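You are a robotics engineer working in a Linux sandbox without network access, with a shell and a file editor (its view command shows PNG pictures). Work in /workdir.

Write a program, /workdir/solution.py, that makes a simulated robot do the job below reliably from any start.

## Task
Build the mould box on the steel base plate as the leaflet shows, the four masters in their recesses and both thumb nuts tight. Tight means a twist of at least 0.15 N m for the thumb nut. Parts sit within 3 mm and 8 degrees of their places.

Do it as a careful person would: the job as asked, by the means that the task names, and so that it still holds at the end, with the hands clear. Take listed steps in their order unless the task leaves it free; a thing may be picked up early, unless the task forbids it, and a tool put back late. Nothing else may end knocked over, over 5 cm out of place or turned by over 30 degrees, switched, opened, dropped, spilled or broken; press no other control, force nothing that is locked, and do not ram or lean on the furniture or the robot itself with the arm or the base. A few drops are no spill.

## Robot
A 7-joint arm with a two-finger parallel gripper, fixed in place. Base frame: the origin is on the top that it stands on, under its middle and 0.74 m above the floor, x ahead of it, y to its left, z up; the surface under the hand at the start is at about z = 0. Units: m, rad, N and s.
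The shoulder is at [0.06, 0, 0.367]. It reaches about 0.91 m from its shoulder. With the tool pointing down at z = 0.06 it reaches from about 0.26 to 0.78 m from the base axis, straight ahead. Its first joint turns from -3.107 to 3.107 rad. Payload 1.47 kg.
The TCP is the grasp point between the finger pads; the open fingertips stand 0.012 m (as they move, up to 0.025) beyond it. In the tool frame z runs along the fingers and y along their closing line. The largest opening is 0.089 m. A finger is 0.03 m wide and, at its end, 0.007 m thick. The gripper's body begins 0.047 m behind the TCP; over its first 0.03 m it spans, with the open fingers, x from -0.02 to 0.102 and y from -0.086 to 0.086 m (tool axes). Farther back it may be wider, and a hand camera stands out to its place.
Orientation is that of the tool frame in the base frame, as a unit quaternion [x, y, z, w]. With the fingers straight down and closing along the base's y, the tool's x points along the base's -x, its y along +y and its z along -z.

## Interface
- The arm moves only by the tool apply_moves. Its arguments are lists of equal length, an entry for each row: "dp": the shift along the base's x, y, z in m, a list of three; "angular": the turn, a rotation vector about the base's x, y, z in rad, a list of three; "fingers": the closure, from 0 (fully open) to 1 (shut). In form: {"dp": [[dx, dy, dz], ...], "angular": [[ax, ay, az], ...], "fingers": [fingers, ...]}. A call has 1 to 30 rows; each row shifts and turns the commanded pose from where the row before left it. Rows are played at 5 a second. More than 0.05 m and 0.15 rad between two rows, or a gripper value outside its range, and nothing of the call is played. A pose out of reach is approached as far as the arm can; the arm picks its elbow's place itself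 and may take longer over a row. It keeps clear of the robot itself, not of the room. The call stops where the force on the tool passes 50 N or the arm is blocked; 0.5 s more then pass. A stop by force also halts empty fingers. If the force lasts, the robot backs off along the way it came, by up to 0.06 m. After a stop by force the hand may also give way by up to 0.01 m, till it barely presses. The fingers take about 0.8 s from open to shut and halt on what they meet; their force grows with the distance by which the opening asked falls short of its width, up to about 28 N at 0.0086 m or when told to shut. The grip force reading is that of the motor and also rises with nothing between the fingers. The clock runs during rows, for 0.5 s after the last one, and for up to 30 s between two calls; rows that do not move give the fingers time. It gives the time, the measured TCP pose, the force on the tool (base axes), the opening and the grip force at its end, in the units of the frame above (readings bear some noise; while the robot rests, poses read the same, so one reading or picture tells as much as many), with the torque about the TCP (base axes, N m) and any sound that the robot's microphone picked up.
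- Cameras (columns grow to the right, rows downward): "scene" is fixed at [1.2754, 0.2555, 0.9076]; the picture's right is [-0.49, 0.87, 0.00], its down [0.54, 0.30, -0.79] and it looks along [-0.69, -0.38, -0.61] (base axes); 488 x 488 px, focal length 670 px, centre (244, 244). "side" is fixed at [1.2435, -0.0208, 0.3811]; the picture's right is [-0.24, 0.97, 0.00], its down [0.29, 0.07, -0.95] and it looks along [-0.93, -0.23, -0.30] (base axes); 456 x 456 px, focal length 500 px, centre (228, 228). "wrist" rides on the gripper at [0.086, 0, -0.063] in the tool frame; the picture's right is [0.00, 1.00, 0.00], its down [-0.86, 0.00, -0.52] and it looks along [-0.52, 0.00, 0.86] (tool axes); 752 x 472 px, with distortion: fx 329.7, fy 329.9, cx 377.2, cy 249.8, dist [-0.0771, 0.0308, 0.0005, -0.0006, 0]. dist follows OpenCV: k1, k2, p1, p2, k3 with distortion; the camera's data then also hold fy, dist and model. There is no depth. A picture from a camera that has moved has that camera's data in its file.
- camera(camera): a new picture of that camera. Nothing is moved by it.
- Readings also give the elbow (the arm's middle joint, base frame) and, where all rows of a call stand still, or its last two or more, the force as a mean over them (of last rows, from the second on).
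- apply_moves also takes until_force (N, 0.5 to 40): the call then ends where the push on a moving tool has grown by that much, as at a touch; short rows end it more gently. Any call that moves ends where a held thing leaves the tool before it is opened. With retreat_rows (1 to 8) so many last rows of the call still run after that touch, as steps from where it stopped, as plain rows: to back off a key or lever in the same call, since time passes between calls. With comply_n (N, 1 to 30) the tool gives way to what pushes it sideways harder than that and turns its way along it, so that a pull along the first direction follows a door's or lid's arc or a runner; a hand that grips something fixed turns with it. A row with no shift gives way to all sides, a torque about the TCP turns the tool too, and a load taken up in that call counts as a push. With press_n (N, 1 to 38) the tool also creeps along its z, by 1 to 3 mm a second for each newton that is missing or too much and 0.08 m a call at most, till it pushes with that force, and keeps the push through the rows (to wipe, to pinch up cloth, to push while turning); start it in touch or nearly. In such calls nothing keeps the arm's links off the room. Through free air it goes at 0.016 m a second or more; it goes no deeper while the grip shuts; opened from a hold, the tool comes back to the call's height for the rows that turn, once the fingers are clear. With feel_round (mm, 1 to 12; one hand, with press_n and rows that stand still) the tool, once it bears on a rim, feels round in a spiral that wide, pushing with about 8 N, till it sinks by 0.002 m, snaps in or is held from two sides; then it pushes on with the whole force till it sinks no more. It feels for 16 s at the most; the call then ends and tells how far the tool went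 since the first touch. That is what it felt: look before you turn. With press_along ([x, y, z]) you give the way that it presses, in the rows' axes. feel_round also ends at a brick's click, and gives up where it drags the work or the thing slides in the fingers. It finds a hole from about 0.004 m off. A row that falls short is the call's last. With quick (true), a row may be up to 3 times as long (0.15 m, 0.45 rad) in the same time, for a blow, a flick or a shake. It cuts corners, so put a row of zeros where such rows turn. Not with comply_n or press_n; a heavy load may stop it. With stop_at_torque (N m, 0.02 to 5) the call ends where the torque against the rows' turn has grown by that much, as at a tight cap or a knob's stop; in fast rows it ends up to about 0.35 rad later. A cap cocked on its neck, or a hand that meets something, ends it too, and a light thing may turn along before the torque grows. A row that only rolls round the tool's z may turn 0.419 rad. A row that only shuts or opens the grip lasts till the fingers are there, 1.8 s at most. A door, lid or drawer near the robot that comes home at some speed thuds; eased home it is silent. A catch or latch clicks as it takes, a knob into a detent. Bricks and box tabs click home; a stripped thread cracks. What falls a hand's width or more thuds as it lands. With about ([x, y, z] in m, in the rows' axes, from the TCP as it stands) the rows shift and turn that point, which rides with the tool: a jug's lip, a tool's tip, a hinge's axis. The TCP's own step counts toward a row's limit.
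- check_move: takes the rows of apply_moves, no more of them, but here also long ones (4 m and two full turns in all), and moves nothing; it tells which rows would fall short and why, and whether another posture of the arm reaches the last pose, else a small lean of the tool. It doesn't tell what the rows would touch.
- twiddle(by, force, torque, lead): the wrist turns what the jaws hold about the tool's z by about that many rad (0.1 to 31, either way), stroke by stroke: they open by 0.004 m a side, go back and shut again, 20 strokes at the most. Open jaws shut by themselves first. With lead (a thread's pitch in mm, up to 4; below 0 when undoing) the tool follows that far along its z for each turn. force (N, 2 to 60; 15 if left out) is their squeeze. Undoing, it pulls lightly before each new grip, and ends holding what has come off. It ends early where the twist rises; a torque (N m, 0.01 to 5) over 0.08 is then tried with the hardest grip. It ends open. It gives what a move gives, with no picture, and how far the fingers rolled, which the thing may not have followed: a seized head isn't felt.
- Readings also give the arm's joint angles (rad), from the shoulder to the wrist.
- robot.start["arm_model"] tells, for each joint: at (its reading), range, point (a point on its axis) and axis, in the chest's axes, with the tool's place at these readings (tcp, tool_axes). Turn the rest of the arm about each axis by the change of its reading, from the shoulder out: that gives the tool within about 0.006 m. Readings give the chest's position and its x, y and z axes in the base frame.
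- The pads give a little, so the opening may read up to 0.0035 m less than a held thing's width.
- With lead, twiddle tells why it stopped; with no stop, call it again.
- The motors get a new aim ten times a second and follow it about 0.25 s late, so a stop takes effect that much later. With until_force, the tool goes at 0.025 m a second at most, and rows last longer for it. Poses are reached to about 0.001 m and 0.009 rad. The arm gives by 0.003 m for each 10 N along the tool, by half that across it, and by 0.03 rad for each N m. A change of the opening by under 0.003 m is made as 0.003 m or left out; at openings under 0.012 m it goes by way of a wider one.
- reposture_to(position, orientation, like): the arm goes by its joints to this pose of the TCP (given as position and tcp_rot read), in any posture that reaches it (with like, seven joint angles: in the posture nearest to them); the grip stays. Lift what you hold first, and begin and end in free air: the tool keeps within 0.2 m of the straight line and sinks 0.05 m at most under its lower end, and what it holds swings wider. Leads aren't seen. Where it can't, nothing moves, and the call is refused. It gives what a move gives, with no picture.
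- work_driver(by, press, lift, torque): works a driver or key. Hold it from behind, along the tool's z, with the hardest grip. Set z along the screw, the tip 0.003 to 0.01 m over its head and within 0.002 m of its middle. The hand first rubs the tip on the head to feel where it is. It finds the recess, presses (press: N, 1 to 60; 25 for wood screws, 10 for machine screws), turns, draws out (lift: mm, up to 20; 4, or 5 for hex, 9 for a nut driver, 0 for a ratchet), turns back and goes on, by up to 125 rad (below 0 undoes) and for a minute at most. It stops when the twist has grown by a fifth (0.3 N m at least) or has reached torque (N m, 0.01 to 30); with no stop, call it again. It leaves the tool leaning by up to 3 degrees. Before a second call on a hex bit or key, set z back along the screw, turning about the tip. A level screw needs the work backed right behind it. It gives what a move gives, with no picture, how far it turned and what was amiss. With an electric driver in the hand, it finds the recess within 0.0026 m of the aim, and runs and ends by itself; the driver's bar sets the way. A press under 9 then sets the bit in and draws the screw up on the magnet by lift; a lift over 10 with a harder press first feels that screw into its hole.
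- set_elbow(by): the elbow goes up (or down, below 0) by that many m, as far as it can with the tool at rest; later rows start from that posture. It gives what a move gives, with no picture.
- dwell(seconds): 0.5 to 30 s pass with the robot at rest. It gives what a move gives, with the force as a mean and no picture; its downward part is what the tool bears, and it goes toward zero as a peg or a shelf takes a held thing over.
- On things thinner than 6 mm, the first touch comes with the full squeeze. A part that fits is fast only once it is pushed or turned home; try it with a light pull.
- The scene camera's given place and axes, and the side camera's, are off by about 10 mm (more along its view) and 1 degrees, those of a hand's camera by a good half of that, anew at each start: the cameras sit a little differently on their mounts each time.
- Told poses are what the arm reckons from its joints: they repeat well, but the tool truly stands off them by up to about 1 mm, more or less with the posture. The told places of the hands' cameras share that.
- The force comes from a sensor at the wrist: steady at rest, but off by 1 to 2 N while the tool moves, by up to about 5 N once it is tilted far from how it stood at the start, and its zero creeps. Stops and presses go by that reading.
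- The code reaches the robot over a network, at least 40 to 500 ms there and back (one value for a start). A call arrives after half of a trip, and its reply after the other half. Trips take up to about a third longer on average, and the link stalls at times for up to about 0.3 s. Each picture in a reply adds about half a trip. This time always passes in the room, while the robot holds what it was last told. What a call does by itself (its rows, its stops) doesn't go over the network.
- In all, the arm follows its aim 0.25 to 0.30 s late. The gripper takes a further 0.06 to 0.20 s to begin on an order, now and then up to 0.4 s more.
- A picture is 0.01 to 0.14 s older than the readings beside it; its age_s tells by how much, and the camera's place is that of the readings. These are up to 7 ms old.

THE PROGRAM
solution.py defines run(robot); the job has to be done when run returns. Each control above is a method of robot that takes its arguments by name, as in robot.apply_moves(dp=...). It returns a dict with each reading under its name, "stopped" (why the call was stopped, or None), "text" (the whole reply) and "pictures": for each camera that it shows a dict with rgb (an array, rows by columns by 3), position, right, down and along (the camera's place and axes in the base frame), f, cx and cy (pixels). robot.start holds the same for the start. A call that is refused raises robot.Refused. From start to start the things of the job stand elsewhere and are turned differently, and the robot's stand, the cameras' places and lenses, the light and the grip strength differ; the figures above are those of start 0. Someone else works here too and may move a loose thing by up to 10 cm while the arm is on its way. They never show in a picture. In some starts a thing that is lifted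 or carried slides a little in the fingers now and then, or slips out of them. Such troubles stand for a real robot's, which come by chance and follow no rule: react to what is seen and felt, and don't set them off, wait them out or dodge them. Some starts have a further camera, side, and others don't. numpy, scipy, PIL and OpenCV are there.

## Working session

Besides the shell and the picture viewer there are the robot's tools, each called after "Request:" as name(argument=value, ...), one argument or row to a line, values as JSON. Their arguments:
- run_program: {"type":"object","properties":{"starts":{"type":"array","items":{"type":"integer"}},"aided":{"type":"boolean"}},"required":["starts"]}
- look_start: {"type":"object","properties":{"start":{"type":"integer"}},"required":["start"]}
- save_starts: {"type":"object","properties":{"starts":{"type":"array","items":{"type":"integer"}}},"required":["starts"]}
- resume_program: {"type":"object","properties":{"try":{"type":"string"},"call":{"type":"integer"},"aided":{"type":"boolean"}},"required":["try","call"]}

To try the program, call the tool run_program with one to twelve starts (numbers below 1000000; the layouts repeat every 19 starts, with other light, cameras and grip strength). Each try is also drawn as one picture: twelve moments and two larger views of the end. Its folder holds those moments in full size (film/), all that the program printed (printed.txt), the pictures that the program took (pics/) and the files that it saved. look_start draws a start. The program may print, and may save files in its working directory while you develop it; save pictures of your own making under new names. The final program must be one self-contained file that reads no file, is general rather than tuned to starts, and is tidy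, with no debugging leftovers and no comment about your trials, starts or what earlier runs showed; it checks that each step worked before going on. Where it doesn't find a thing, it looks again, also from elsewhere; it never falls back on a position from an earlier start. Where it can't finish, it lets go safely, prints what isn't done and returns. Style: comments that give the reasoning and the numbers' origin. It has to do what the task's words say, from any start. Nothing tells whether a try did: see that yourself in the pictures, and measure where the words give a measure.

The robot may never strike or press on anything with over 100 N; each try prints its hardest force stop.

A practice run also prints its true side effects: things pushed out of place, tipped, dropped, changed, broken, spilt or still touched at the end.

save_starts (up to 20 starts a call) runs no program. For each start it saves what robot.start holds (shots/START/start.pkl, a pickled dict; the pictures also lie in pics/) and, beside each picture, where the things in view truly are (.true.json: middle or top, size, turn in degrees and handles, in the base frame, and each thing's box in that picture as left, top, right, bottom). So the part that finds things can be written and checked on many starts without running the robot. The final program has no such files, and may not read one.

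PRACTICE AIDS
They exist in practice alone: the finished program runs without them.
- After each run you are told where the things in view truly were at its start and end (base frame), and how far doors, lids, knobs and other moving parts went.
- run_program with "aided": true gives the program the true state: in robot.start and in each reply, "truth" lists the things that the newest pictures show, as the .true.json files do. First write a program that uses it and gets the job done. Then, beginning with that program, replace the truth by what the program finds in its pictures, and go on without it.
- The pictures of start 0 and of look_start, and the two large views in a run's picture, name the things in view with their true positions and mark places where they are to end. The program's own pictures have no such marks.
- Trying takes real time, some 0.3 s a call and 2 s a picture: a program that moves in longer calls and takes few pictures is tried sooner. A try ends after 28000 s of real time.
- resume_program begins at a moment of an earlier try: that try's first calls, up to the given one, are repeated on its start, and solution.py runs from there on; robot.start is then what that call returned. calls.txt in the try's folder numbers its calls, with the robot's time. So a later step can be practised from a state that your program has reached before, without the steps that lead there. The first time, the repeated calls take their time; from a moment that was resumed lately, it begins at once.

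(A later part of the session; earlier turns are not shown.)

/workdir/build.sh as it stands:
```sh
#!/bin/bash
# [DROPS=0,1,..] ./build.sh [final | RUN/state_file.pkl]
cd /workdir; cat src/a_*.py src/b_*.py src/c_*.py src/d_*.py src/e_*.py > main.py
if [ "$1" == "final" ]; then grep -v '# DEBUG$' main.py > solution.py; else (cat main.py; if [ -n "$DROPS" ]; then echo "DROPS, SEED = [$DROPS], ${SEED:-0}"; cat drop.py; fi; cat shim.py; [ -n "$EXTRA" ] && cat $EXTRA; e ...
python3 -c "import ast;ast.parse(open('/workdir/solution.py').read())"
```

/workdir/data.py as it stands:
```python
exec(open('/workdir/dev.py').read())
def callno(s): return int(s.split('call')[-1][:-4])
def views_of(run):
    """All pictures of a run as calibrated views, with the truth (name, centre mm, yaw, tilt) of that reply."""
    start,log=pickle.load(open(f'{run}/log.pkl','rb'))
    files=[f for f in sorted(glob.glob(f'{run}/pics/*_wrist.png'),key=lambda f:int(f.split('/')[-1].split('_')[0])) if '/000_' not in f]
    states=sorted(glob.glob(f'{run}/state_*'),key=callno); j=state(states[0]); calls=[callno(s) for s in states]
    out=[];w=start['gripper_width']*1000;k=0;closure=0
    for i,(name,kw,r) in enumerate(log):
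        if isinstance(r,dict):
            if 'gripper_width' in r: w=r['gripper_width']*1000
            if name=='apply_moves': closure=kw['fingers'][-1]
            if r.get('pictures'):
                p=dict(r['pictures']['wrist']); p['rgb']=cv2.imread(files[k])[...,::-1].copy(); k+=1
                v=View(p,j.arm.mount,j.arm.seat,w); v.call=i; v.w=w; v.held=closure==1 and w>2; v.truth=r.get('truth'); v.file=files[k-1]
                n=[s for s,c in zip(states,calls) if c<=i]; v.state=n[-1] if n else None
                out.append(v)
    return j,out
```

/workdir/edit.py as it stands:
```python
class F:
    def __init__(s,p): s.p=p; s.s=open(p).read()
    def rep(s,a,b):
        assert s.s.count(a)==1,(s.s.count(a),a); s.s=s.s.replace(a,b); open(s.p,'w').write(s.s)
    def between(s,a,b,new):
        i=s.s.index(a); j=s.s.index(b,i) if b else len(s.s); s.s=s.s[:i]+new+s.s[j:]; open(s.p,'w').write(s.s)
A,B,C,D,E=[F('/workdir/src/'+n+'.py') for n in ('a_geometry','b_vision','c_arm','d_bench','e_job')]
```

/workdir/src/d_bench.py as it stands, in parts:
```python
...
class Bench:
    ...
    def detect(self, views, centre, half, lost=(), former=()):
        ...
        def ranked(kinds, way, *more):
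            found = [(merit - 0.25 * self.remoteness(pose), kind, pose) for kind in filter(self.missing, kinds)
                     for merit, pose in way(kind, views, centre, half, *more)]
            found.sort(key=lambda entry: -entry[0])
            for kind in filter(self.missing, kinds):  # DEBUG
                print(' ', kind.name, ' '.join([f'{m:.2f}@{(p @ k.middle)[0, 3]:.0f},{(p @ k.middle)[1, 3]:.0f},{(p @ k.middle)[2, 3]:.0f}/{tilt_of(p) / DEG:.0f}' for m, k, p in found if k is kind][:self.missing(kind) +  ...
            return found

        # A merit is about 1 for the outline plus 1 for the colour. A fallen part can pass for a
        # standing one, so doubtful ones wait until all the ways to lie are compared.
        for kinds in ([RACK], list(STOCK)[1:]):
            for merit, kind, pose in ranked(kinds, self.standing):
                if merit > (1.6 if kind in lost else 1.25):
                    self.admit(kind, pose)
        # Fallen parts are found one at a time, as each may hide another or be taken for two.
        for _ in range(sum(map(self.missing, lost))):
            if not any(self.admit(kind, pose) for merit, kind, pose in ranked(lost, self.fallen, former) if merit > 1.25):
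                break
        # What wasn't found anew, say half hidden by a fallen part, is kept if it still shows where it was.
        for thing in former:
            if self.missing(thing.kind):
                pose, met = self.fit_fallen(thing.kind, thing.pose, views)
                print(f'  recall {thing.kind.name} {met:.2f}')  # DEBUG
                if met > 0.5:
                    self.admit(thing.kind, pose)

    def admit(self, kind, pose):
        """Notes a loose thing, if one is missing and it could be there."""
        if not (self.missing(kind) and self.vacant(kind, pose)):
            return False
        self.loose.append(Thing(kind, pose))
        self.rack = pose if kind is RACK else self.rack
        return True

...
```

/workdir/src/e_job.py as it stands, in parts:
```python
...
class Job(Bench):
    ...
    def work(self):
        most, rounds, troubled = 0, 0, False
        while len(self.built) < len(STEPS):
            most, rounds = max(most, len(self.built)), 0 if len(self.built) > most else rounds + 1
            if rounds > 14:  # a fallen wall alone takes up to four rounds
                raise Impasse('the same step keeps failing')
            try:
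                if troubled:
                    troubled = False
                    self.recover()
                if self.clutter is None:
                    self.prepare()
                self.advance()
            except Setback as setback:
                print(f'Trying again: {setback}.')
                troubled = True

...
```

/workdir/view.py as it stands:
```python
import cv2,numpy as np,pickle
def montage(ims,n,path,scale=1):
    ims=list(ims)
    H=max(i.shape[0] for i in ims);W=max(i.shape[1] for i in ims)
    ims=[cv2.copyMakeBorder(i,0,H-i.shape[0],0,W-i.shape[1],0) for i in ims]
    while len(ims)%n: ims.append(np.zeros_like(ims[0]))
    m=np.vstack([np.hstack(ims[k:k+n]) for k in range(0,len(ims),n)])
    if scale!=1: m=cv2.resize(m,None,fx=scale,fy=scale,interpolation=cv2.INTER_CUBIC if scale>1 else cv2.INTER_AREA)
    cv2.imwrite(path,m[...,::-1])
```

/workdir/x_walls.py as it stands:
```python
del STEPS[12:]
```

```bash
cd /workdir; N=8,11 timeout 570 python3 es.py '031_start5[4-9]' '031_start61' '028*' > /tmp/es.txt; grep -c . /tmp/es.txt; grep '/\|!!\|miss[1-9]' /tmp/es.txt | cut -c1-100
```

```text
42
03154 11:0489 lo:0.5/90:90 miss0 13s
03154 11:0539 lo:0.4/90:90 miss0 13s
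03155 10:0435 lo:0.8/9:9 lo:1.1/63:66 miss0 12s
03155 10:0786 lo:1.4 miss1 13s
03156 10:0549 lo:1.1 lo:0.8/88:90 miss0 10s
03156 10:0599 lo:1.2 lo:1.4/90:90 miss0 13s
03156 10:0641 lo:1.7/90:90 lo:1.7/90:90 miss0 21s
03156 10:0678 lo:1.5 lo:1.6/90:90 miss0 12s
03156 11:0714 lo:1.4/90:90 miss0 14s
03156 11:0746 lo:1.0/90:90 miss0 13s
03157 11:0528 lo:0.7/90:90 miss0 11s
03157 11:0619 lo:1.1/90:90 miss0 13s
03159 11:0562 lo:0.9/90:90 miss0 14s
03159 11:0594 lo:0.7/90:90 miss0 13s
```

```bash
cd /workdir; cat > /tmp/e.py <<'EOF'
exec(open('edit.py').read())
D.rep("""            if not any(self.admit(kind, pose) for merit, kind, pose in ranked(lost, self.fallen, former) if merit > 1.25):
""", """            found = ranked(lost, self.fallen, former)
            if not any(self.admit(kind, pose) for merit, kind, pose in found if merit > 1.25):
""")
EOF
python3 /tmp/e.py; ./build.sh; N=13,14 timeout 570 python3 es.py '031_start*' '024_start39' '024_start42' > /tmp/es.txt; cut -c1-100 /tmp/es.txt; tail -12 runs/031_start55/debug.txt | cut -c1-130
```

```text
02439 14:0868 th:1.5/180:180 miss0 -> th:1.2/180:180 miss0 25s
02439 14:0916 th:1.1/90:90 miss0 -> th:1.0/90:90 miss0 22s
02439 14:0958 th:1.0/180:180 miss0 -> th:0.8/180:180 miss0 23s
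02439 14:1006 th:0.9/90:90 miss0 -> th:1.3/90:90 miss0 24s
02439 14:1048 th:1.7 miss0 0s
02442 13:0835 th:0.8/180:180 miss0 -> th:0.6/180:180 miss0 25s
02442 14:0907 th:0.6 miss0 0s
03156 13:0901 th:1.0/49:48 miss0 -> th:0.8/47:48 miss0 20s
03156 14:0974 th:0.9 miss0 0s
03157 13:0746 th:0.6/180:180 miss0 -> th:0.4/180:180 miss0 24s
03157 13:0782 th:0.8 miss0 0s
03157 14:0840 th:0.9/90:90 miss0 -> th:1.0/90:90 miss0 21s
03157 14:0888 th:0.8 miss0 0s
03158 14:0574 th:1.3/89:90 miss0 -> th:1.2/90:90 miss0 24s
03158 14:0725 th:1.8/90:90 miss0 -> th:2.2/90:90 miss0 20s
03158 14:0994 th:1.2 miss0 1s
03159 14:0747 th:0.9/180:180 miss0 -> th:0.9/180:180 miss0 21s
03159 14:0795 th:1.5/89:90 miss0 -> th:1.4/90:90 miss0 21s
03159 14:0879 th:0.8 miss0 0s
03160 13:0602 th:1.7/90:90 miss0 -> th:0.5/90:90 miss0 20s
03160 13:0650 th:0.9 miss0 0s
03160 14:0710 th:0.6 miss0 0s
03161 14:0667 th:0.9 miss0 0s
03161 14:0715 th:1.0 miss0 0s
03161 14:0748 th:0.9 miss0 0s
03161 14:0776 th:1.3 miss0 0s
  lower short 8.9 err [0.2 1. ] F [0.8, 0.1, 0.0] T [-0.04, 0.1, 0.01]
  lower short 8.5 err [ 0.1 -1.3] F [0.7, 0.5, 0.9] T [-0.03, 0.08, 0.02]
  lower short -0.0 err [ 0.6 -0.1] F [1.1, 0.3, 0.5] T [-0.02, 0.13, 0.01]
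  down -0.0
  rack 1.89@310,-286,7/0 1.79@310,-286,7/0
  long wall 1.74@307,-331,24/0 0.88@314,-241,24/0 0.73@317,-300,24/0
  long wall 1.89@341,-310,17/90 1.87@341,-310,17/90
long wall: cost 2.39 t 1509
  near: met 0.88 moved [ 0.5 -0.1  0. ] -0.2
  grip 4.0 of 4 stop None err [ 0.3  0.2 -0. ] F [0.6, 1.1, 0.4]
Trying again: the part slipped out of the fingers.
Not finished, as the same step keeps failing. Still to be put in: long wall, long wall, clamp frame, thumb nut, thumb nut.
```

```bash
cd /workdir; cat > /tmp/e.py <<'EOF'
exec(open('edit.py').read())
E.rep("if rounds > 14:  # a fallen wall alone takes up to four rounds", "if rounds > 20:  # a fallen wall alone takes up to five rounds, and two may fall")
EOF
python3 /tmp/e.py; EXTRA=x_walls.py ./build.sh 031_start54/state_11_call0539.pkl,031_start55/state_10_call0435.pkl
```

```text
(no output)
```

Request:
resume_program(
  try="031_start54",
  call=539,
  aided=true,
)

```text
start 54: the program ran to its end; ended at 1186 s after 73 calls; force stops 0; side effects: none; picture: runs/032_start54/film.png
truly, at the start (base frame, m): ring master middle [0.529, -0.045, 0.006], turned 47.0 degrees; hexagon master middle [0.518, -0.44, 0.006], turned -155.0 degrees; teardrop master middle [0.611, -0.174, 0.006], turned -125.0 degrees; heart master middle [0.593, -0.425, 0.006], turned 96.0 degrees; corner post middle [0.372, -0.399, 0.022], turned 103.0 degrees; corner post middle [0.495, -0.147, 0.022], turned -144.0 degrees; corner post middle [0.328, -0.142, 0.022], turned 17.0 degrees; corner post middle [0.417, -0.217, 0.022], turned 54.0 degrees; long wall middle [0.307, -0.294, 0.024], turned 178.0 degrees; long wall middle [0.306, -0.324, 0.024], turned 178.0 degrees; short wall middle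 [0.309, -0.234, 0.024], turned 178.0 degrees; short wall middle [0.308, -0.264, 0.024], turned 178.0 degrees; clamp frame middle [0.736, -0.312, 0.004], turned -103.0 degrees; thumb nut middle [0.484, -0.195, 0.008], turned -74.0 degrees; thumb nut middle [0.79, -0.176, 0.008], turned 8.0 degrees; wall rack middle [0.308, -0.279, 0.008], turned 178.0 degrees
truly, at the end (base frame, m): ring master middle [0.547, -0.342, 0.019], turned -73.0 degrees; hexagon master middle [0.5, -0.342, 0.019], turned 120.0 degrees; teardrop master middle [0.547, -0.308, 0.019], turned 90.0 degrees; heart master middle [0.501, -0.308, 0.019], turned -180.0 degrees; corner post middle [0.581, -0.368, 0.03], turned 0.0 degrees; corner post middle [0.467, -0.368, 0.03], turned 180.0 degrees; corner post middle [0.467, -0.282, 0.03], turned 90.0 degrees; corner post middle [0.581, -0.282, 0.03], turned 0.0 degrees; long wall middle [0.524, -0.283, 0.034], turned 180.0 degrees; long wall middle [0.524, -0.369, 0.034], turned 180.0 degrees; short wall middle [0.581, -0.325, 0.034], turned 90.0 degrees; short wall middle [0.467, -0.325, 0.034], turned 90.0 degrees; clamp frame middle [0.736, -0.312, 0.004], turned -103.0 degrees; thumb nut middle [0.484, -0.195, 0.008], turned -74.0 degrees; thumb nut middle [0.79, -0.176, 0.008], turned 8.0 degrees; moulding base plate middle [0.524, -0.325, 0.033], turned -180.0 degrees
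Trying again: the arm refused a move (it found no way there; nothing moved).
The mould box is built, and both thumb nuts are tight.
real 171 cpu 22
```

Request:
resume_program(
  try="031_start55",
  call=435,
  aided=true,
)

```text
start 55: the program ran to its end; ended at 1141 s after 186 calls; force stops 0; side effects: none; picture: runs/033_start55/film.png
truly, at the start (base frame, m): ring master middle [0.363, -0.156, 0.006], turned -36.0 degrees; hexagon master middle [0.636, -0.231, 0.006], turned 171.0 degrees; teardrop master middle [0.262, -0.411, 0.006], turned 33.0 degrees; heart master middle [0.422, -0.162, 0.006], turned -96.0 degrees; corner post middle [0.35, -0.396, 0.022], turned -141.0 degrees; corner post middle [0.396, -0.43, 0.022], turned 89.0 degrees; corner post middle [0.491, -0.233, 0.022], turned 159.0 degrees; corner post middle [0.493, -0.459, 0.022], turned 5.0 degrees; long wall middle [0.309, -0.3, 0.024], turned 180.0 degrees; long wall middle [0.309, -0.33, 0.024], turned 180.0 degrees; short wall middle [0.309, -0.24, 0.024], turned 180.0 degrees; short wall middle [0.309, -0.27, 0.024], turned 180.0 degrees; clamp frame middle [0.761, -0.289, 0.004], turned -89.0 degrees; thumb nut middle [0.555, -0.447, 0.008], turned -76.0 degrees; thumb nut middle [0.644, -0.165, 0.008], turned 130.0 degrees; wall rack middle [0.309, -0.285, 0.008], turned 180.0 degrees
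truly, at the end (base frame, m): ring master middle [0.548, -0.342, 0.019], turned -126.0 degrees; hexagon master middle [0.501, -0.343, 0.019], turned 60.0 degrees; teardrop master middle [0.548, -0.309, 0.019], turned -90.0 degrees; heart master middle [0.501, -0.308, 0.019], turned -177.0 degrees; corner post middle [0.467, -0.368, 0.03], turned -179.0 degrees; corner post middle [0.581, -0.282, 0.03], turned 0.0 degrees; corner post middle [0.581, -0.368, 0.03], turned -90.0 degrees; corner post middle [0.467, -0.282, 0.03], turned 91.0 degrees; long wall middle [0.525, -0.282, 0.034], turned 180.0 degrees; long wall middle [0.525, -0.368, 0.034], turned 180.0 degrees; short wall middle [0.582, -0.326, 0.034], turned 90.0 degrees; short wall middle [0.467, -0.325, 0.034], turned 90.0 degrees; clamp frame middle [0.761, -0.289, 0.004], turned -89.0 degrees; thumb nut middle [0.555, -0.447, 0.008], turned -76.0 degrees; thumb nut middle [0.644, -0.165, 0.008], turned 130.0 degrees; moulding base plate middle [0.524, -0.325, 0.033], turned -180.0 degrees
Trying again: the part slipped out of the fingers.
Trying again: the arm refused a move (it found no way there; nothing moved).
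The mould box is built, and both thumb nuts are tight.
real 553 cpu 64
```

```bash
cd /workdir; cp -r src src_v6; ./build.sh final; python3 lint.py; grep -c DEBUG solution.py; grep -n "open(\|pickle\|truth" solution.py; grep -o "# .*" solution.py | grep -v "^# ---" | cut -c1-150
```

```text
unused def run
0
# A bevel has two edges close together; only the one that makes the silhouette is sure.
# The parts' sizes were measured in close pictures of the hand camera. The masters are drawn as they
# lie in the plate, seen as in the leaflet's view from above: x to the right, the red mark at -y.
# the same wall, lying
# A short wall is taken off its middle, so that the opening finger's rib passes beside the stud.
# The rack that the walls come in: they stand in its four grooves, on a floor 6 mm high.
# A wall stands straight in its groove, or leans as far as the play lets it, about the groove's half height.
# The plate: its top, the floors of its recesses and sockets, the studs' shoulders and their tips.
# what recesses, sockets and slots leave on each side
# the red mark, which tells the plate's front
# the opening is this times (1 - closure), by the gripper's readings
# The rest of the hand, a little larger than it is: the body, the camera, the box on the far side.
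# The same contrast is fewer grey levels in the dark, so the measure of strength scales along.
# up to 0.5 in mere shadows
# how far a part on a level top may be from a guess
# how far anything may seem off to a camera that is not calibrated
# half of the thinnest part
# While the elbow swings back, the tool sags: by 30 mm over 1 rad, and by 50 mm at the most.
# what the robot is bolted to
# the row of leaflets behind the plate
# nothing loose is taller than a post, 44 mm
# from the shoulder, where the upright tool is free at any height
# the tool's reach and height at which the upper arm stands straight up
# The part of the bench that is searched, in the plate's frame, and two rounds of looks that cover it.
# where it was seen last
# with their places in the plate's frame
# things that were not there on a closer look
# the held thing, with its pose in the tool's frame
# Moving about.
# Finding the plate.
# Finding the parts.
# The plate's solid has no recesses, so their level doesn't count.
# Under a fallen wall it can seem one groove off, so its last place gets the benefit of the doubt.
# The rack's lines are partly behind the walls, which aren't known yet.
# It can't be sunk into anything, and is not likely to hang in the air.
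# the same head with the neck on its other side; or standing on its rim
# lying flat: on the bench, the rack or the plate, the masters, the posts
# A merit is about 1 for the outline plus 1 for the colour. A fallen part can pass for a
# standing one, so doubtful ones wait until all the ways to lie are compared.
# Fallen parts are found one at a time, as each may hide another or be taken for two.
# What wasn't found anew, say half hidden by a fallen part, is kept if it still shows where it was.
# anywhere on a long bar, or across an ear
# by top and underside
# The hand's far side meets the bench at a lean of 57 degrees, its camera at -34, its flank at a roll of 52.
# (side, depth), the firmest first
# A flat wall is 4 mm high, and the fingertips must not stand out under it.
# The leaflet's steps: what goes where, in the plate's frame. The first two masters lie diagonally, so
# that the fingers have room between them; each post turns its slots to its neighbours.
# Guesses at how a part may have slid between the pads: shifts and turns in the tool's frame.
# Where to try, one after the other, when a part catches on a rim: (along, across, turn in degrees).
# the cost of a plan with under a millimetre of room, or with grasps that have failed
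# the counts of parts after the masters, the posts, the walls and the nuts
# N m: the 0.15 asked, and a margin for the sensor
# a hemmed-in thing is drawn this far: a finger's width and some room
# a flat wall is laid to jut out so far, short of half its width
# Slopes of the pad that goes under it: the flattest that clears the bench, and one for cramped places.
# of the held thing
# tool poses where the fingers got nothing
# spots where things may no longer be as they are known
# Choosing a grasp.
# all grasps of a round or six-sided part set alike
# on the rack, its height is known better than seen
# the upper fingertip passes 3 mm over the wall
# 10 cm of way weigh as much as one edge across the spot.
# Taking a part.
# its far end is behind the fingers, so its place lengthwise is kept
# From straight above, a wall would show nothing but its top.
# It is only 4 mm thick, so the fingertips feel for what it lies on.
# they come 1.1 mm forward as they shut
# so far down, it is the bench that they have met
# Setting it down.
# Down and back look alike from the camera, but things slide down.
# The arm stands up to 1 mm off its aim, and keeps over half of that on the way down.
# It stops 0.3 s late: at 3 mm a second the push stays under 8 N, and nothing turns in the fingers.
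# Where the part has slid, the depth reached doesn't prove that it is in.
# Rubbing about would tip the loose posts over, so these tap for the way in.
# Checking.
# a master on the rim of its recess is only 3 mm off
# What the frame or a nut has closed in was checked before, and can't shift any more.
# The steps.
# What has fallen onto the plate would be in the way of the others.
# from straight above, one that hangs askew in its slots would look right
# The walls go in in any order. A fallen one comes last, as it needs the rack empty.
# the walls rock in their grooves when a neighbour is taken
# a fallen wall alone takes up to five rounds, and two may fall
```

Request:
run_program(
  starts=[1062,2063,3064,4065,5066,6067,7068,8069,9070,10071,11072,12073],
  aided=false,
)

```text
start 1062: the program ran to its end; ended at 1271 s after 498 calls; force stops 0; side effects: none; picture: runs/034_start1062/film.png
truly, at the start (base frame, m): ring master middle [0.363, -0.156, 0.006], turned -36.0 degrees; hexagon master middle [0.636, -0.231, 0.006], turned 171.0 degrees; teardrop master middle [0.262, -0.411, 0.006], turned 33.0 degrees; heart master middle [0.422, -0.162, 0.006], turned -96.0 degrees; corner post middle [0.35, -0.396, 0.022], turned -141.0 degrees; corner post middle [0.396, -0.43, 0.022], turned 89.0 degrees; corner post middle [0.491, -0.233, 0.022], turned 159.0 degrees; corner post middle [0.493, -0.459, 0.022], turned 5.0 degrees; long wall middle [0.309, -0.3, 0.024], turned 180.0 degrees; long wall middle [0.309, -0.33, 0.024], turned 180.0 degrees; short wall middle [0.309, -0.24, 0.024], turned 180.0 degrees; short wall middle [0.309, -0.27, 0.024], turned 180.0 degrees; clamp frame middle [0.761, -0.289, 0.004], turned -89.0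 degrees; thumb nut middle [0.555, -0.447, 0.008], turned -76.0 degrees; thumb nut middle [0.644, -0.165, 0.008], turned 130.0 degrees; hair slide middle [0.156, -0.435, 0.006], turned -176.0 degrees
truly, at the end (base frame, m): ring master middle [0.547, -0.342, 0.019], turned -96.0 degrees; hexagon master middle [0.501, -0.342, 0.019], turned 60.0 degrees; teardrop master middle [0.548, -0.308, 0.019], turned -90.0 degrees; heart master middle [0.5, -0.307, 0.019], turned -180.0 degrees; corner post middle [0.467, -0.368, 0.03], turned -180.0 degrees; corner post middle [0.581, -0.282, 0.03], turned 0.0 degrees; corner post middle [0.581, -0.368, 0.03], turned -90.0 degrees; corner post middle [0.467, -0.282, 0.03], turned 89.0 degrees; long wall middle [0.524, -0.282, 0.034], turned 180.0 degrees; long wall middle [0.524, -0.368, 0.034], turned 180.0 degrees; short wall middle [0.581, -0.326, 0.034], turned 90.0 degrees; short wall middle [0.467, -0.326, 0.034], turned 90.0 degrees; clamp frame middle [0.524, -0.325, 0.056], turned 0.0 degrees; thumb nut middle [0.441, -0.325, 0.067], turned 83.0 degrees; thumb nut middle [0.607, -0.325, 0.067], turned -98.0 degrees; moulding base plate middle [0.524, -0.325, 0.033], turned 180.0 degrees
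The mould box is built, and both thumb nuts are tight.

start 2063: the program ran to its end; ended at 1301 s after 538 calls; force stops 0; side effects: none; picture: runs/034_start2063/film.png
truly, at the start (base frame, m): ring master middle [0.418, 0.021, 0.006], turned 17.0 degrees; hexagon master middle [0.639, -0.072, 0.006], turned 45.0 degrees; teardrop master middle [0.555, -0.34, 0.006], turned 113.0 degrees; heart master middle [0.316, -0.332, 0.006], turned 139.0 degrees; corner post middle [0.386, -0.306, 0.022], turned 56.0 degrees; corner post middle [0.461, -0.09, 0.022], turned 162.0 degrees; corner post middle [0.451, -0.027, 0.022], turned 96.0 degrees; corner post middle [0.475, -0.322, 0.022], turned -142.0 degrees; long wall middle [0.33, -0.175, 0.024], turned -152.0 degrees; long wall middle [0.344, -0.202, 0.024], turned -152.0 degrees; short wall middle [0.301, -0.122, 0.024], turned -152.0 degrees; short wall middle [0.316, -0.149, 0.024], turned -152.0 degrees; clamp frame middle [0.724, -0.245, 0.004], turned -96.0 degrees; thumb nut middle [0.692, 0.024, 0.008], turned 92.0 degrees; thumb nut middle [0.837, -0.052, 0.008], turned 60.0 degrees; hair slide middle [0.156, -0.335, 0.006], turned -176.0 degrees
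truly, at the end (base frame, m): ring master middle [0.548, -0.242, 0.019], turned -42.0 degrees; hexagon master middle [0.501, -0.243, 0.019], turned 0.0 degrees; teardrop master middle [0.548, -0.208, 0.019], turned -90.0 degrees; heart master middle [0.5, -0.207, 0.019], turned -179.0 degrees; corner post middle [0.581, -0.182, 0.03], turned 0.0 degrees; corner post middle [0.467, -0.269, 0.03], turned -180.0 degrees; corner post middle [0.581, -0.268, 0.03], turned -90.0 degrees; corner post middle [0.467, -0.182, 0.03], turned 92.0 degrees; long wall middle [0.524, -0.182, 0.034], turned 180.0 degrees; long wall middle [0.525, -0.268, 0.034], turned -180.0 degrees; short wall middle [0.581, -0.226, 0.034], turned 91.0 degrees; short wall middle [0.468, -0.226, 0.034], turned 90.0 degrees; clamp frame middle [0.525, -0.225, 0.056], turned 0.0 degrees; thumb nut middle [0.607, -0.225, 0.067], turned -126.0 degrees; thumb nut middle [0.441, -0.225, 0.067], turned -21.0 degrees; moulding base plate middle [0.524, -0.225, 0.033], turned -180.0 degrees
The mould box is built, and both thumb nuts are tight.

start 3064: the program ran to its end; ended at 1313 s after 600 calls; force stops 0; side effects: none; picture: runs/034_start3064/film.png
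truly, at the start (base frame, m): ring master middle [0.487, 0.363, 0.006], turned 68.0 degrees; hexagon master middle [0.415, 0.302, 0.006], turned -10.0 degrees; teardrop master middle [0.224, 0.188, 0.006], turned 55.0 degrees; heart master middle [0.508, 0.056, 0.006], turned -104.0 degrees; corner post middle [0.677, 0.181, 0.022], turned 22.0 degrees; corner post middle [0.336, 0.251, 0.022], turned 70.0 degrees; corner post middle [0.396, 0.228, 0.022], turned 116.0 degrees; corner post middle [0.642, 0.153, 0.022], turned -24.0 degrees; long wall middle [0.372, 0.095, 0.024], turned -135.0 degrees; long wall middle [0.393, 0.074, 0.024], turned -135.0 degrees; short wall middle [0.33, 0.137, 0.024], turned -135.0 degrees; short wall middle [0.351, 0.116, 0.024], turned -135.0 degrees; clamp frame middle [0.609, 0.415, 0.004], turned 150.0 degrees; thumb nut middle [0.697, 0.52, 0.008], turned 15.0 degrees; thumb nut middle [0.61, 0.111, 0.008], turned -153.0 degrees; wall rack middle [0.361, 0.105, 0.008], turned -135.0 degrees
truly, at the end (base frame, m): ring master middle [0.558, 0.216, 0.019], turned -52.0 degrees; hexagon master middle [0.525, 0.183, 0.019], turned -74.0 degrees; teardrop master middle [0.534, 0.24, 0.019], turned -45.0 degrees; heart master middle [0.501, 0.207, 0.019], turned -135.0 degrees; corner post middle [0.54, 0.282, 0.03], turned 44.0 degrees; corner post middle [0.459, 0.202, 0.03], turned 135.0 degrees; corner post middle [0.52, 0.141, 0.03], turned -135.0 degrees; corner post middle [0.6, 0.222, 0.03], turned -45.0 degrees; long wall middle [0.499, 0.242, 0.034], turned -135.0 degrees; long wall middle [0.561, 0.182, 0.034], turned -135.0 degrees; short wall middle [0.49, 0.172, 0.034], turned 135.0 degrees; short wall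 middle [0.57, 0.252, 0.034], turned 135.0 degrees; clamp frame middle [0.53, 0.212, 0.056], turned -135.0 degrees; thumb nut middle [0.471, 0.153, 0.067], turned -102.0 degrees; thumb nut middle [0.589, 0.27, 0.067], turned -162.0 degrees; moulding base plate middle [0.53, 0.211, 0.033], turned -135.0 degrees
Trying again: the part slipped out of the fingers.
The mould box is built, and both thumb nuts are tight.

start 4065: the program ran to its end; ended at 1317 s after 497 calls; force stops 0; side effects: none; picture: runs/034_start4065/film.png
truly, at the start (base frame, m): ring master middle [0.608, -0.144, 0.006], turned 29.0 degrees; hexagon master middle [0.513, -0.145, 0.006], turned -114.0 degrees; teardrop master middle [0.437, -0.175, 0.006], turned -77.0 degrees; heart master middle [0.401, -0.229, 0.006], turned 49.0 degrees; corner post middle [0.462, -0.433, 0.022], turned -179.0 degrees; corner post middle [0.252, -0.444, 0.022], turned 31.0 degrees; corner post middle [0.297, -0.414, 0.022], turned 103.0 degrees; corner post middle [0.173, -0.433, 0.022], turned 78.0 degrees; long wall middle [0.239, -0.319, 0.024], turned 180.0 degrees; long wall middle [0.239, -0.349, 0.024], turned 180.0 degrees; short wall middle [0.239, -0.259, 0.024], turned 180.0 degrees; short wall middle [0.239, -0.289, 0.024], turned 180.0 degrees; clamp frame middle [0.638, -0.33, 0.004], turned 77.0 degrees; thumb nut middle [0.619, -0.043, 0.008], turned -84.0 degrees; thumb nut middle [0.483, -0.2, 0.008], turned -173.0 degrees; wall rack middle [0.239, -0.304, 0.008], turned 180.0 degrees
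truly, at the end (base frame, m): ring master middle [0.448, -0.341, 0.019], turned -61.0 degrees; hexagon master middle [0.401, -0.341, 0.019], turned 180.0 degrees; teardrop master middle [0.447, -0.307, 0.019], turned -91.0 degrees; heart master middle [0.4, -0.307, 0.019], turned -180.0 degrees; corner post middle [0.367, -0.367, 0.03], turned 180.0 degrees; corner post middle [0.367, -0.281, 0.03], turned 90.0 degrees; corner post middle [0.481, -0.367, 0.03], turned -90.0 degrees; corner post middle [0.482, -0.281, 0.03], turned 0.0 degrees; long wall middle [0.424, -0.281, 0.034], turned 179.0 degrees; long wall middle [0.424, -0.366, 0.034], turned 180.0 degrees; short wall middle [0.368, -0.323, 0.034], turned 90.0 degrees; short wall middle [0.481, -0.324, 0.034], turned 89.0 degrees; clamp frame middle [0.424, -0.324, 0.056], turned 180.0 degrees; thumb nut middle [0.341, -0.324, 0.067], turned 12.0 degrees; thumb nut middle [0.507, -0.324, 0.067], turned 24.0 degrees; moulding base plate middle [0.424, -0.324, 0.033], turned 180.0 degrees
The mould box is built, and both thumb nuts are tight.

start 5066: the program ran to its end; ended at 1110 s after 489 calls; force stops 0; side effects: none; picture: runs/034_start5066/film.png
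truly, at the start (base frame, m): ring master middle [0.532, -0.086, 0.006], turned -33.0 degrees; hexagon master middle [0.563, -0.451, 0.006], turned 92.0 degrees; teardrop master middle [0.474, -0.143, 0.006], turned -74.0 degrees; heart master middle [0.414, -0.075, 0.006], turned -139.0 degrees; corner post middle [0.339, -0.425, 0.022], turned -46.0 degrees; corner post middle [0.436, -0.206, 0.022], turned 101.0 degrees; corner post middle [0.451, -0.434, 0.022], turned -86.0 degrees; corner post middle [0.316, -0.362, 0.022], turned -56.0 degrees; long wall middle [0.256, -0.285, 0.024], turned -176.0 degrees; long wall middle [0.258, -0.315, 0.024], turned -176.0 degrees; short wall middle [0.251, -0.225, 0.024], turned -176.0 degrees; short wall middle [0.253, -0.255, 0.024], turned -176.0 degrees; clamp frame middle [0.704, -0.333, 0.004], turned -94.0 degrees; thumb nut middle [0.676, -0.141, 0.008], turned 89.0 degrees; thumb nut middle [0.521, -0.23, 0.008], turned -15.0 degrees; hair slide middle [0.106, -0.435, 0.006], turned -176.0 degrees
truly, at the end (base frame, m): ring master middle [0.497, -0.342, 0.019], turned -124.0 degrees; hexagon master middle [0.45, -0.341, 0.019], turned -60.0 degrees; teardrop master middle [0.497, -0.308, 0.019], turned -90.0 degrees; heart master middle [0.45, -0.308, 0.019], turned 180.0 degrees; corner post middle [0.417, -0.282, 0.03], turned 90.0 degrees; corner post middle [0.417, -0.368, 0.03], turned 179.0 degrees; corner post middle [0.531, -0.368, 0.03], turned -89.0 degrees; corner post middle [0.531, -0.282, 0.03], turned -1.0 degrees; long wall middle [0.474, -0.368, 0.034], turned 180.0 degrees; long wall middle [0.474, -0.281, 0.034], turned -180.0 degrees; short wall middle [0.416, -0.325, 0.034],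 turned 90.0 degrees; short wall middle [0.531, -0.325, 0.034], turned 90.0 degrees; clamp frame middle [0.474, -0.325, 0.056], turned 0.0 degrees; thumb nut middle [0.391, -0.325, 0.067], turned -174.0 degrees; thumb nut middle [0.557, -0.325, 0.067], turned -145.0 degrees; moulding base plate middle [0.474, -0.325, 0.033], turned 180.0 degrees
The mould box is built, and both thumb nuts are tight.

start 6067: the program ran to its end; ended at 1283 s after 518 calls; force stops 0; side effects: none; picture: runs/034_start6067/film.png
truly, at the start (base frame, m): ring master middle [0.457, -0.138, 0.006], turned 73.0 degrees; hexagon master middle [0.676, -0.135, 0.006], turned -63.0 degrees; teardrop master middle [0.327, -0.055, 0.006], turned 17.0 degrees; heart master middle [0.488, -0.031, 0.006], turned 164.0 degrees; corner post middle [0.432, -0.41, 0.022], turned 158.0 degrees; corner post middle [0.481, -0.4, 0.022], turned 169.0 degrees; corner post middle [0.44, -0.074, 0.022], turned 173.0 degrees; corner post middle [0.28, -0.336, 0.022], turned -9.0 degrees; long wall middle [0.284, -0.234, 0.024], turned 171.0 degrees; long wall middle [0.28, -0.263, 0.024], turned 171.0 degrees; short wall middle [0.294, -0.174, 0.024], turned 171.0 degrees; short wall middle [0.289, -0.204, 0.024], turned 171.0 degrees; clamp frame middle [0.677, -0.301, 0.004], turned -90.0 degrees; thumb nut middle [0.374, -0.083, 0.008], turned 76.0 degrees; thumb nut middle [0.59, -0.392, 0.008], turned -113.0 degrees; moulding base plate middle [0.474, -0.275, 0.033], turned 180.0 degrees
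truly, at the end (base frame, m): ring master middle [0.497, -0.293, 0.019], turned 73.0 degrees; hexagon master middle [0.45, -0.293, 0.019], turned -120.0 degrees; teardrop master middle [0.497, -0.258, 0.019], turned -92.0 degrees; heart master middle [0.45, -0.258, 0.019], turned 180.0 degrees; corner post middle [0.416, -0.232, 0.03], turned 90.0 degrees; corner post middle [0.531, -0.232, 0.03], turned 0.0 degrees; corner post middle [0.417, -0.318, 0.03], turned 180.0 degrees; corner post middle [0.53, -0.319, 0.03], turned -90.0 degrees; long wall middle [0.475, -0.232, 0.034], turned 180.0 degrees; long wall middle [0.474, -0.319, 0.034], turned -180.0 degrees; short wall middle [0.416, -0.275, 0.034], turned 90.0 degrees; short wall middle [0.531, -0.276, 0.034], turned 90.0 degrees; clamp frame middle [0.473, -0.276, 0.056], turned 0.0 degrees; thumb nut middle [0.557, -0.275, 0.067], turned -156.0 degrees; thumb nut middle [0.391, -0.275, 0.067], turned 43.0 degrees; moulding base plate middle [0.474, -0.275, 0.033], turned 180.0 degrees
Trying again: the fingers did not get the heart master.
The mould box is built, and both thumb nuts are tight.

start 7068: the program ran to its end; ended at 1358 s after 541 calls; force stops 0; side effects: none; picture: runs/034_start7068/film.png
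truly, at the start (base frame, m): ring master middle [0.383, -0.173, 0.006], turned -53.0 degrees; hexagon master middle [0.562, -0.154, 0.006], turned 25.0 degrees; teardrop master middle [0.288, -0.441, 0.006], turned 129.0 degrees; heart master middle [0.469, -0.205, 0.006], turned 144.0 degrees; corner post middle [0.417, -0.221, 0.022], turned 39.0 degrees; corner post middle [0.505, -0.441, 0.022], turned 33.0 degrees; corner post middle [0.184, -0.422, 0.022], turned 153.0 degrees; corner post middle [0.239, -0.056, 0.022], turned -179.0 degrees; long wall middle [0.223, -0.326, 0.024], turned -165.0 degrees; long wall middle [0.231, -0.355, 0.024], turned -165.0 degrees; short wall middle [0.208, -0.268, 0.024], turned -165.0 degrees; short wall middle [0.215, -0.297, 0.024], turned -165.0 degrees; clamp frame middle [0.638, -0.319, 0.004], turned -100.0 degrees; thumb nut middle [0.641, -0.068, 0.008], turned -69.0 degrees; thumb nut middle [0.449, -0.146, 0.008], turned -145.0 degrees; wall rack middle [0.219, -0.312, 0.008], turned -165.0 degrees
truly, at the end (base frame, m): ring master middle [0.447, -0.342, 0.019], turned -113.0 degrees; hexagon master middle [0.4, -0.343, 0.019], turned -60.0 degrees; teardrop master middle [0.447, -0.309, 0.019], turned -91.0 degrees; heart master middle [0.4, -0.308, 0.019], turned -180.0 degrees; corner post middle [0.48, -0.369, 0.03], turned -90.0 degrees; corner post middle [0.481, -0.283, 0.03], turned 0.0 degrees; corner post middle [0.366, -0.369, 0.03], turned -180.0 degrees; corner post middle [0.366, -0.283, 0.03], turned 90.0 degrees; long wall middle [0.424, -0.283, 0.034], turned 180.0 degrees; long wall middle [0.424, -0.369, 0.034], turned 180.0 degrees; short wall middle [0.366, -0.326, 0.034], turned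 90.0 degrees; short wall middle [0.48, -0.326, 0.034], turned 90.0 degrees; clamp frame middle [0.424, -0.326, 0.056], turned 0.0 degrees; thumb nut middle [0.507, -0.326, 0.067], turned 84.0 degrees; thumb nut middle [0.341, -0.325, 0.067], turned -34.0 degrees; moulding base plate middle [0.424, -0.325, 0.033], turned 180.0 degrees
The mould box is built, and both thumb nuts are tight.

start 8069: the program ran to its end; ended at 1157 s after 495 calls; force stops 0; side effects: none; picture: runs/034_start8069/film.png
truly, at the start (base frame, m): ring master middle [0.756, -0.101, 0.006], turned 3.0 degrees; hexagon master middle [0.567, -0.142, 0.006], turned -20.0 degrees; teardrop master middle [0.392, -0.127, 0.006], turned 40.0 degrees; heart master middle [0.296, -0.285, 0.006], turned -164.0 degrees; corner post middle [0.214, -0.396, 0.022], turned -95.0 degrees; corner post middle [0.279, -0.116, 0.022], turned -10.0 degrees; corner post middle [0.243, -0.337, 0.022], turned 13.0 degrees; corner post middle [0.321, -0.38, 0.022], turned -143.0 degrees; long wall middle [0.209, -0.25, 0.024], turned 180.0 degrees; long wall middle [0.209, -0.28, 0.024], turned 180.0 degrees; short wall middle [0.209, -0.19, 0.024], turned 180.0 degrees; short wall middle [0.209, -0.22, 0.024], turned 180.0 degrees; clamp frame middle [0.62, -0.314, 0.004], turned 82.0 degrees; thumb nut middle [0.481, -0.104, 0.008], turned -168.0 degrees; thumb nut middle [0.541, -0.079, 0.008], turned 127.0 degrees; mould box leaflet middle [0.396, -0.542, 0.133], turned 179.0 degrees
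truly, at the end (base frame, m): ring master middle [0.448, -0.292, 0.019], turned -87.0 degrees; hexagon master middle [0.4, -0.292, 0.019], turned -58.0 degrees; teardrop master middle [0.447, -0.258, 0.019], turned -88.0 degrees; heart master middle [0.4, -0.257, 0.019], turned -180.0 degrees; corner post middle [0.481, -0.318, 0.03], turned -90.0 degrees; corner post middle [0.367, -0.232, 0.03], turned 91.0 degrees; corner post middle [0.367, -0.318, 0.03], turned -180.0 degrees; corner post middle [0.481, -0.232, 0.03], turned 0.0 degrees; long wall middle [0.425, -0.232, 0.034], turned 180.0 degrees; long wall middle [0.425, -0.318, 0.034], turned 180.0 degrees; short wall middle [0.368, -0.276, 0.034], turned 90.0 degrees; short wall middle [0.482, -0.276, 0.034], turned 90.0 degrees; clamp frame middle [0.425, -0.275, 0.056], turned 180.0 degrees; thumb nut middle [0.341, -0.275, 0.067], turned -12.0 degrees; thumb nut middle [0.507, -0.275, 0.067], turned -76.0 degrees; moulding base plate middle [0.424, -0.275, 0.033], turned 180.0 degrees
The mould box is built, and both thumb nuts are tight.

start 9070: the program ran to its end; ended at 1430 s after 599 calls; force stops 0; side effects: none; picture: runs/034_start9070/film.png
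truly, at the start (base frame, m): ring master middle [0.461, -0.077, 0.006], turned 57.0 degrees; hexagon master middle [0.426, -0.345, 0.006], turned 29.0 degrees; teardrop master middle [0.68, -0.041, 0.006], turned 35.0 degrees; heart master middle [0.402, 0.04, 0.006], turned -142.0 degrees; corner post middle [0.423, -0.126, 0.022], turned -115.0 degrees; corner post middle [0.378, -0.322, 0.022], turned -160.0 degrees; corner post middle [0.266, -0.38, 0.022], turned -140.0 degrees; corner post middle [0.319, -0.296, 0.022], turned -146.0 degrees; long wall middle [0.309, -0.2, 0.024], turned 180.0 degrees; long wall middle [0.309, -0.23, 0.024], turned 180.0 degrees; short wall middle [0.309, -0.14, 0.024], turned 180.0 degrees; short wall middle [0.309, -0.17, 0.024], turned 180.0 degrees; clamp frame middle [0.699, -0.213, 0.004], turned -88.0 degrees; thumb nut middle [0.82, -0.131, 0.008], turned 156.0 degrees; thumb nut middle [0.509, 0.026, 0.008], turned 82.0 degrees; wall rack middle [0.309, -0.185, 0.008], turned 180.0 degrees
truly, at the end (base frame, m): ring master middle [0.548, -0.242, 0.019], turned -2.0 degrees; hexagon master middle [0.501, -0.242, 0.019], turned -60.0 degrees; teardrop master middle [0.548, -0.208, 0.019], turned -90.0 degrees; heart master middle [0.501, -0.208, 0.019], turned -180.0 degrees; corner post middle [0.581, -0.268, 0.03], turned -90.0 degrees; corner post middle [0.581, -0.182, 0.03], turned 0.0 degrees; corner post middle [0.467, -0.182, 0.03], turned 90.0 degrees; corner post middle [0.467, -0.268, 0.03], turned -180.0 degrees; long wall middle [0.525, -0.182, 0.034], turned 180.0 degrees; long wall middle [0.525, -0.268, 0.034], turned 180.0 degrees; short wall middle [0.467, -0.226, 0.034], turned 90.0 degrees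; short wall middle [0.581, -0.225, 0.034], turned 90.0 degrees; clamp frame middle [0.525, -0.225, 0.056], turned 180.0 degrees; thumb nut middle [0.441, -0.225, 0.067], turned -130.0 degrees; thumb nut middle [0.607, -0.225, 0.067], turned -150.0 degrees; moulding base plate middle [0.524, -0.225, 0.033], turned 180.0 degrees
Trying again: the part slipped out of the fingers.
The mould box is built, and both thumb nuts are tight.

start 10071: the program ran to its end; ended at 1230 s after 498 calls; force stops 0; side effects: none; picture: runs/034_start10071/film.png
truly, at the start (base frame, m): ring master middle [0.487, -0.118, 0.006], turned 50.0 degrees; hexagon master middle [0.501, -0.39, 0.006], turned -32.0 degrees; teardrop master middle [0.391, -0.305, 0.006], turned 160.0 degrees; heart master middle [0.605, -0.149, 0.006], turned -80.0 degrees; corner post middle [0.425, -0.052, 0.022], turned 150.0 degrees; corner post middle [0.554, -0.157, 0.022], turned -116.0 degrees; corner post middle [0.311, -0.332, 0.022], turned 33.0 degrees; corner post middle [0.447, -0.165, 0.022], turned -93.0 degrees; long wall middle [0.335, -0.22, 0.024], turned 180.0 degrees; long wall middle [0.335, -0.25, 0.024], turned 180.0 degrees; short wall middle [0.335, -0.16, 0.024], turned 180.0 degrees; short wall middle [0.335, -0.19, 0.024], turned 180.0 degrees; clamp frame middle [0.735, -0.209, 0.004], turned -98.0 degrees; thumb nut middle [0.568, -0.075, 0.008], turned 156.0 degrees; thumb nut middle [0.383, -0.107, 0.008], turned -48.0 degrees; wall rack middle [0.335, -0.205, 0.008], turned 180.0 degrees
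truly, at the end (base frame, m): ring master middle [0.547, -0.293, 0.019], turned -40.0 degrees; hexagon master middle [0.501, -0.292, 0.019], turned -120.0 degrees; teardrop master middle [0.548, -0.258, 0.019], turned -90.0 degrees; heart master middle [0.5, -0.258, 0.019], turned 179.0 degrees; corner post middle [0.467, -0.232, 0.03], turned 90.0 degrees; corner post middle [0.581, -0.318, 0.03], turned -90.0 degrees; corner post middle [0.467, -0.318, 0.03], turned 180.0 degrees; corner post middle [0.581, -0.232, 0.03], turned 0.0 degrees; long wall middle [0.525, -0.232, 0.034], turned -180.0 degrees; long wall middle [0.525, -0.319, 0.034], turned -180.0 degrees; short wall middle [0.467, -0.276, 0.034], turned 91.0 degrees; short wall middle [0.581, -0.276, 0.034], turned 90.0 degrees; clamp frame middle [0.525, -0.275, 0.056], turned 0.0 degrees; thumb nut middle [0.607, -0.275, 0.067], turned -49.0 degrees; thumb nut middle [0.441, -0.275, 0.067], turned 129.0 degrees; moulding base plate middle [0.524, -0.275, 0.033], turned 180.0 degrees
The mould box is built, and both thumb nuts are tight.

start 11072: the program ran to its end; ended at 1270 s after 587 calls; force stops 0; side effects: none; picture: runs/034_start11072/film.png
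truly, at the start (base frame, m): ring master middle [0.758, -0.173, 0.006], turned 15.0 degrees; hexagon master middle [0.592, -0.131, 0.006], turned -63.0 degrees; teardrop master middle [0.652, -0.07, 0.006], turned -140.0 degrees; heart master middle [0.292, -0.112, 0.006], turned -147.0 degrees; corner post middle [0.278, -0.053, 0.022], turned -133.0 degrees; corner post middle [0.48, -0.431, 0.022], turned 171.0 degrees; corner post middle [0.313, -0.442, 0.022], turned -72.0 degrees; corner post middle [0.493, -0.173, 0.022], turned 134.0 degrees; long wall middle [0.272, -0.353, 0.024], turned -169.0 degrees; long wall middle [0.278, -0.382, 0.024], turned -169.0 degrees; short wall middle [0.26, -0.294, 0.024], turned -169.0 degrees; short wall middle [0.266, -0.324, 0.024], turned -169.0 degrees; clamp frame middle [0.661, -0.331, 0.004], turned -85.0 degrees; thumb nut middle [0.344, -0.232, 0.008], turned 109.0 degrees; thumb nut middle [0.773, -0.116, 0.008], turned -20.0 degrees; moulding base plate middle [0.474, -0.325, 0.033], turned 180.0 degrees
truly, at the end (base frame, m): ring master middle [0.498, -0.342, 0.019], turned 4.0 degrees; hexagon master middle [0.451, -0.341, 0.019], turned -120.0 degrees; teardrop master middle [0.497, -0.307, 0.019], turned -91.0 degrees; heart master middle [0.451, -0.307, 0.019], turned -180.0 degrees; corner post middle [0.417, -0.281, 0.03], turned 90.0 degrees; corner post middle [0.417, -0.367, 0.03], turned -180.0 degrees; corner post middle [0.531, -0.367, 0.03], turned -90.0 degrees; corner post middle [0.531, -0.282, 0.03], turned 0.0 degrees; long wall middle [0.474, -0.281, 0.034], turned 180.0 degrees; long wall middle [0.475, -0.367, 0.034], turned 180.0 degrees; short wall middle [0.418, -0.324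, 0.034], turned 90.0 degrees; short wall middle [0.531, -0.325, 0.034], turned 90.0 degrees; clamp frame middle [0.474, -0.324, 0.056], turned 0.0 degrees; thumb nut middle [0.557, -0.325, 0.067], turned -93.0 degrees; thumb nut middle [0.391, -0.324, 0.067], turned 171.0 degrees; moulding base plate middle [0.474, -0.324, 0.033], turned 180.0 degrees
The mould box is built, and both thumb nuts are tight.

start 12073: the program ran to its end; ended at 1344 s after 624 calls; force stops 0; side effects: none; picture: runs/034_start12073/film.png
truly, at the start (base frame, m): ring master middle [0.549, -0.069, 0.006], turned -121.0 degrees; hexagon master middle [0.723, -0.058, 0.006], turned 37.0 degrees; teardrop master middle [0.379, -0.376, 0.006], turned -38.0 degrees; heart master middle [0.714, -0.183, 0.006], turned -79.0 degrees; corner post middle [0.445, -0.336, 0.022], turned -13.0 degrees; corner post middle [0.306, -0.113, 0.022], turned -123.0 degrees; corner post middle [0.462, -0.385, 0.022], turned 71.0 degrees; corner post middle [0.536, -0.393, 0.022], turned 64.0 degrees; long wall middle [0.361, -0.261, 0.024], turned 176.0 degrees; long wall middle [0.359, -0.291, 0.024], turned 176.0 degrees; short wall middle [0.365, -0.201, 0.024], turned 176.0 degrees; short wall middle [0.363, -0.231, 0.024], turned 176.0 degrees; clamp frame middle [0.789, -0.309, 0.004], turned -91.0 degrees; thumb nut middle [0.585, -0.177, 0.008], turned -125.0 degrees; thumb nut middle [0.642, -0.088, 0.008], turned -4.0 degrees; wall rack middle [0.362, -0.246, 0.008], turned 176.0 degrees
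truly, at the end (base frame, m): ring master middle [0.597, -0.292, 0.019], turned 149.0 degrees; hexagon master middle [0.551, -0.292, 0.019], turned -60.0 degrees; teardrop master middle [0.597, -0.257, 0.019], turned -90.0 degrees; heart master middle [0.55, -0.257, 0.019], turned -179.0 degrees; corner post middle [0.631, -0.318, 0.03], turned -90.0 degrees; corner post middle [0.517, -0.232, 0.03], turned 90.0 degrees; corner post middle [0.517, -0.318, 0.03], turned -180.0 degrees; corner post middle [0.631, -0.232, 0.03], turned 0.0 degrees; long wall middle [0.574, -0.232, 0.034], turned -180.0 degrees; long wall middle [0.575, -0.318, 0.034], turned -179.0 degrees; short wall middle [0.517, -0.276, 0.034], turned 90.0 degrees; short wall middle [0.632, -0.276, 0.034], turned 90.0 degrees; clamp frame middle [0.574, -0.276, 0.056], turned -180.0 degrees; thumb nut middle [0.657, -0.275, 0.067], turned 122.0 degrees; thumb nut middle [0.491, -0.275, 0.067], turned 93.0 degrees; moulding base plate middle [0.574, -0.275, 0.033], turned -180.0 degrees
Trying again: the clamp frame is not where it was seen.
The mould box is built, and both thumb nuts are tight.
```

```bash
cd /workdir; cp solution.py final_v6.py; ls runs/034_start6067 runs/034_start6067/film; sed -n '95,135p' runs/034_start6067/calls.txt | cut -c1-150; python3 - <<'EOF'
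import cv2, glob
from view import montage
ims=[]
for d in sorted(glob.glob('runs/034_*')):
    f=sorted(glob.glob(d+'/pics/*_wrist.png'), key=lambda f:int(f.split('/')[-1].split('_')[0]))[-2]
    im=cv2.imread(f)[...,::-1][60:360,180:580].copy(); cv2.putText(im,d.split('start')[1],(5,20),0,0.7,(255,0,0),2); ims.append(im)
montage(ims,4,'/tmp/m.png')
EOF
```

```text
runs/034_start6067:
calls.txt
film
film.png
pics
printed.txt
solution.py

runs/034_start6067/film:
00_0s.png
01_42s.png
02_82s.png
03_121s.png
04_200s.png
05_290s.png
06_400s.png
07_552s.png
08_760s.png
09_890s.png
10_1084s.png
11_1283s.png
95 209.9 s apply_moves
96 215.2 s apply_moves
97 218.0 s reposture_to
98 219.5 s apply_moves
99 219.8 s camera
100 221.9 s apply_moves
101 225.3 s apply_moves
102 232.3 s apply_moves
103 234.2 s apply_moves
104 236.2 s apply_moves
105 236.6 s camera
106 238.7 s apply_moves
107 240.1 s apply_moves
108 243.5 s apply_moves
109 246.5 s reposture_to
110 247.7 s apply_moves
111 248.0 s camera
112 249.9 s apply_moves
113 251.6 s apply_moves
114 253.4 s apply_moves
115 255.2 s apply_moves
116 257.3 s apply_moves
117 260.8 s apply_moves
118 261.1 s camera
119 262.5 s apply_moves
120 264.1 s apply_moves
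121 267.4 s reposture_to
122 268.6 s apply_moves
123 269.0 s camera
124 270.4 s apply_moves
125 272.1 s apply_moves
126 275.3 s reposture_to
127 276.5 s apply_moves
128 276.8 s camera
129 280.6 s apply_moves
130 281.9 s apply_moves
131 285.0 s apply_moves
132 290.4 s reposture_to
133 291.6 s apply_moves
134 291.9 s camera
135 293.8 s apply_moves
```

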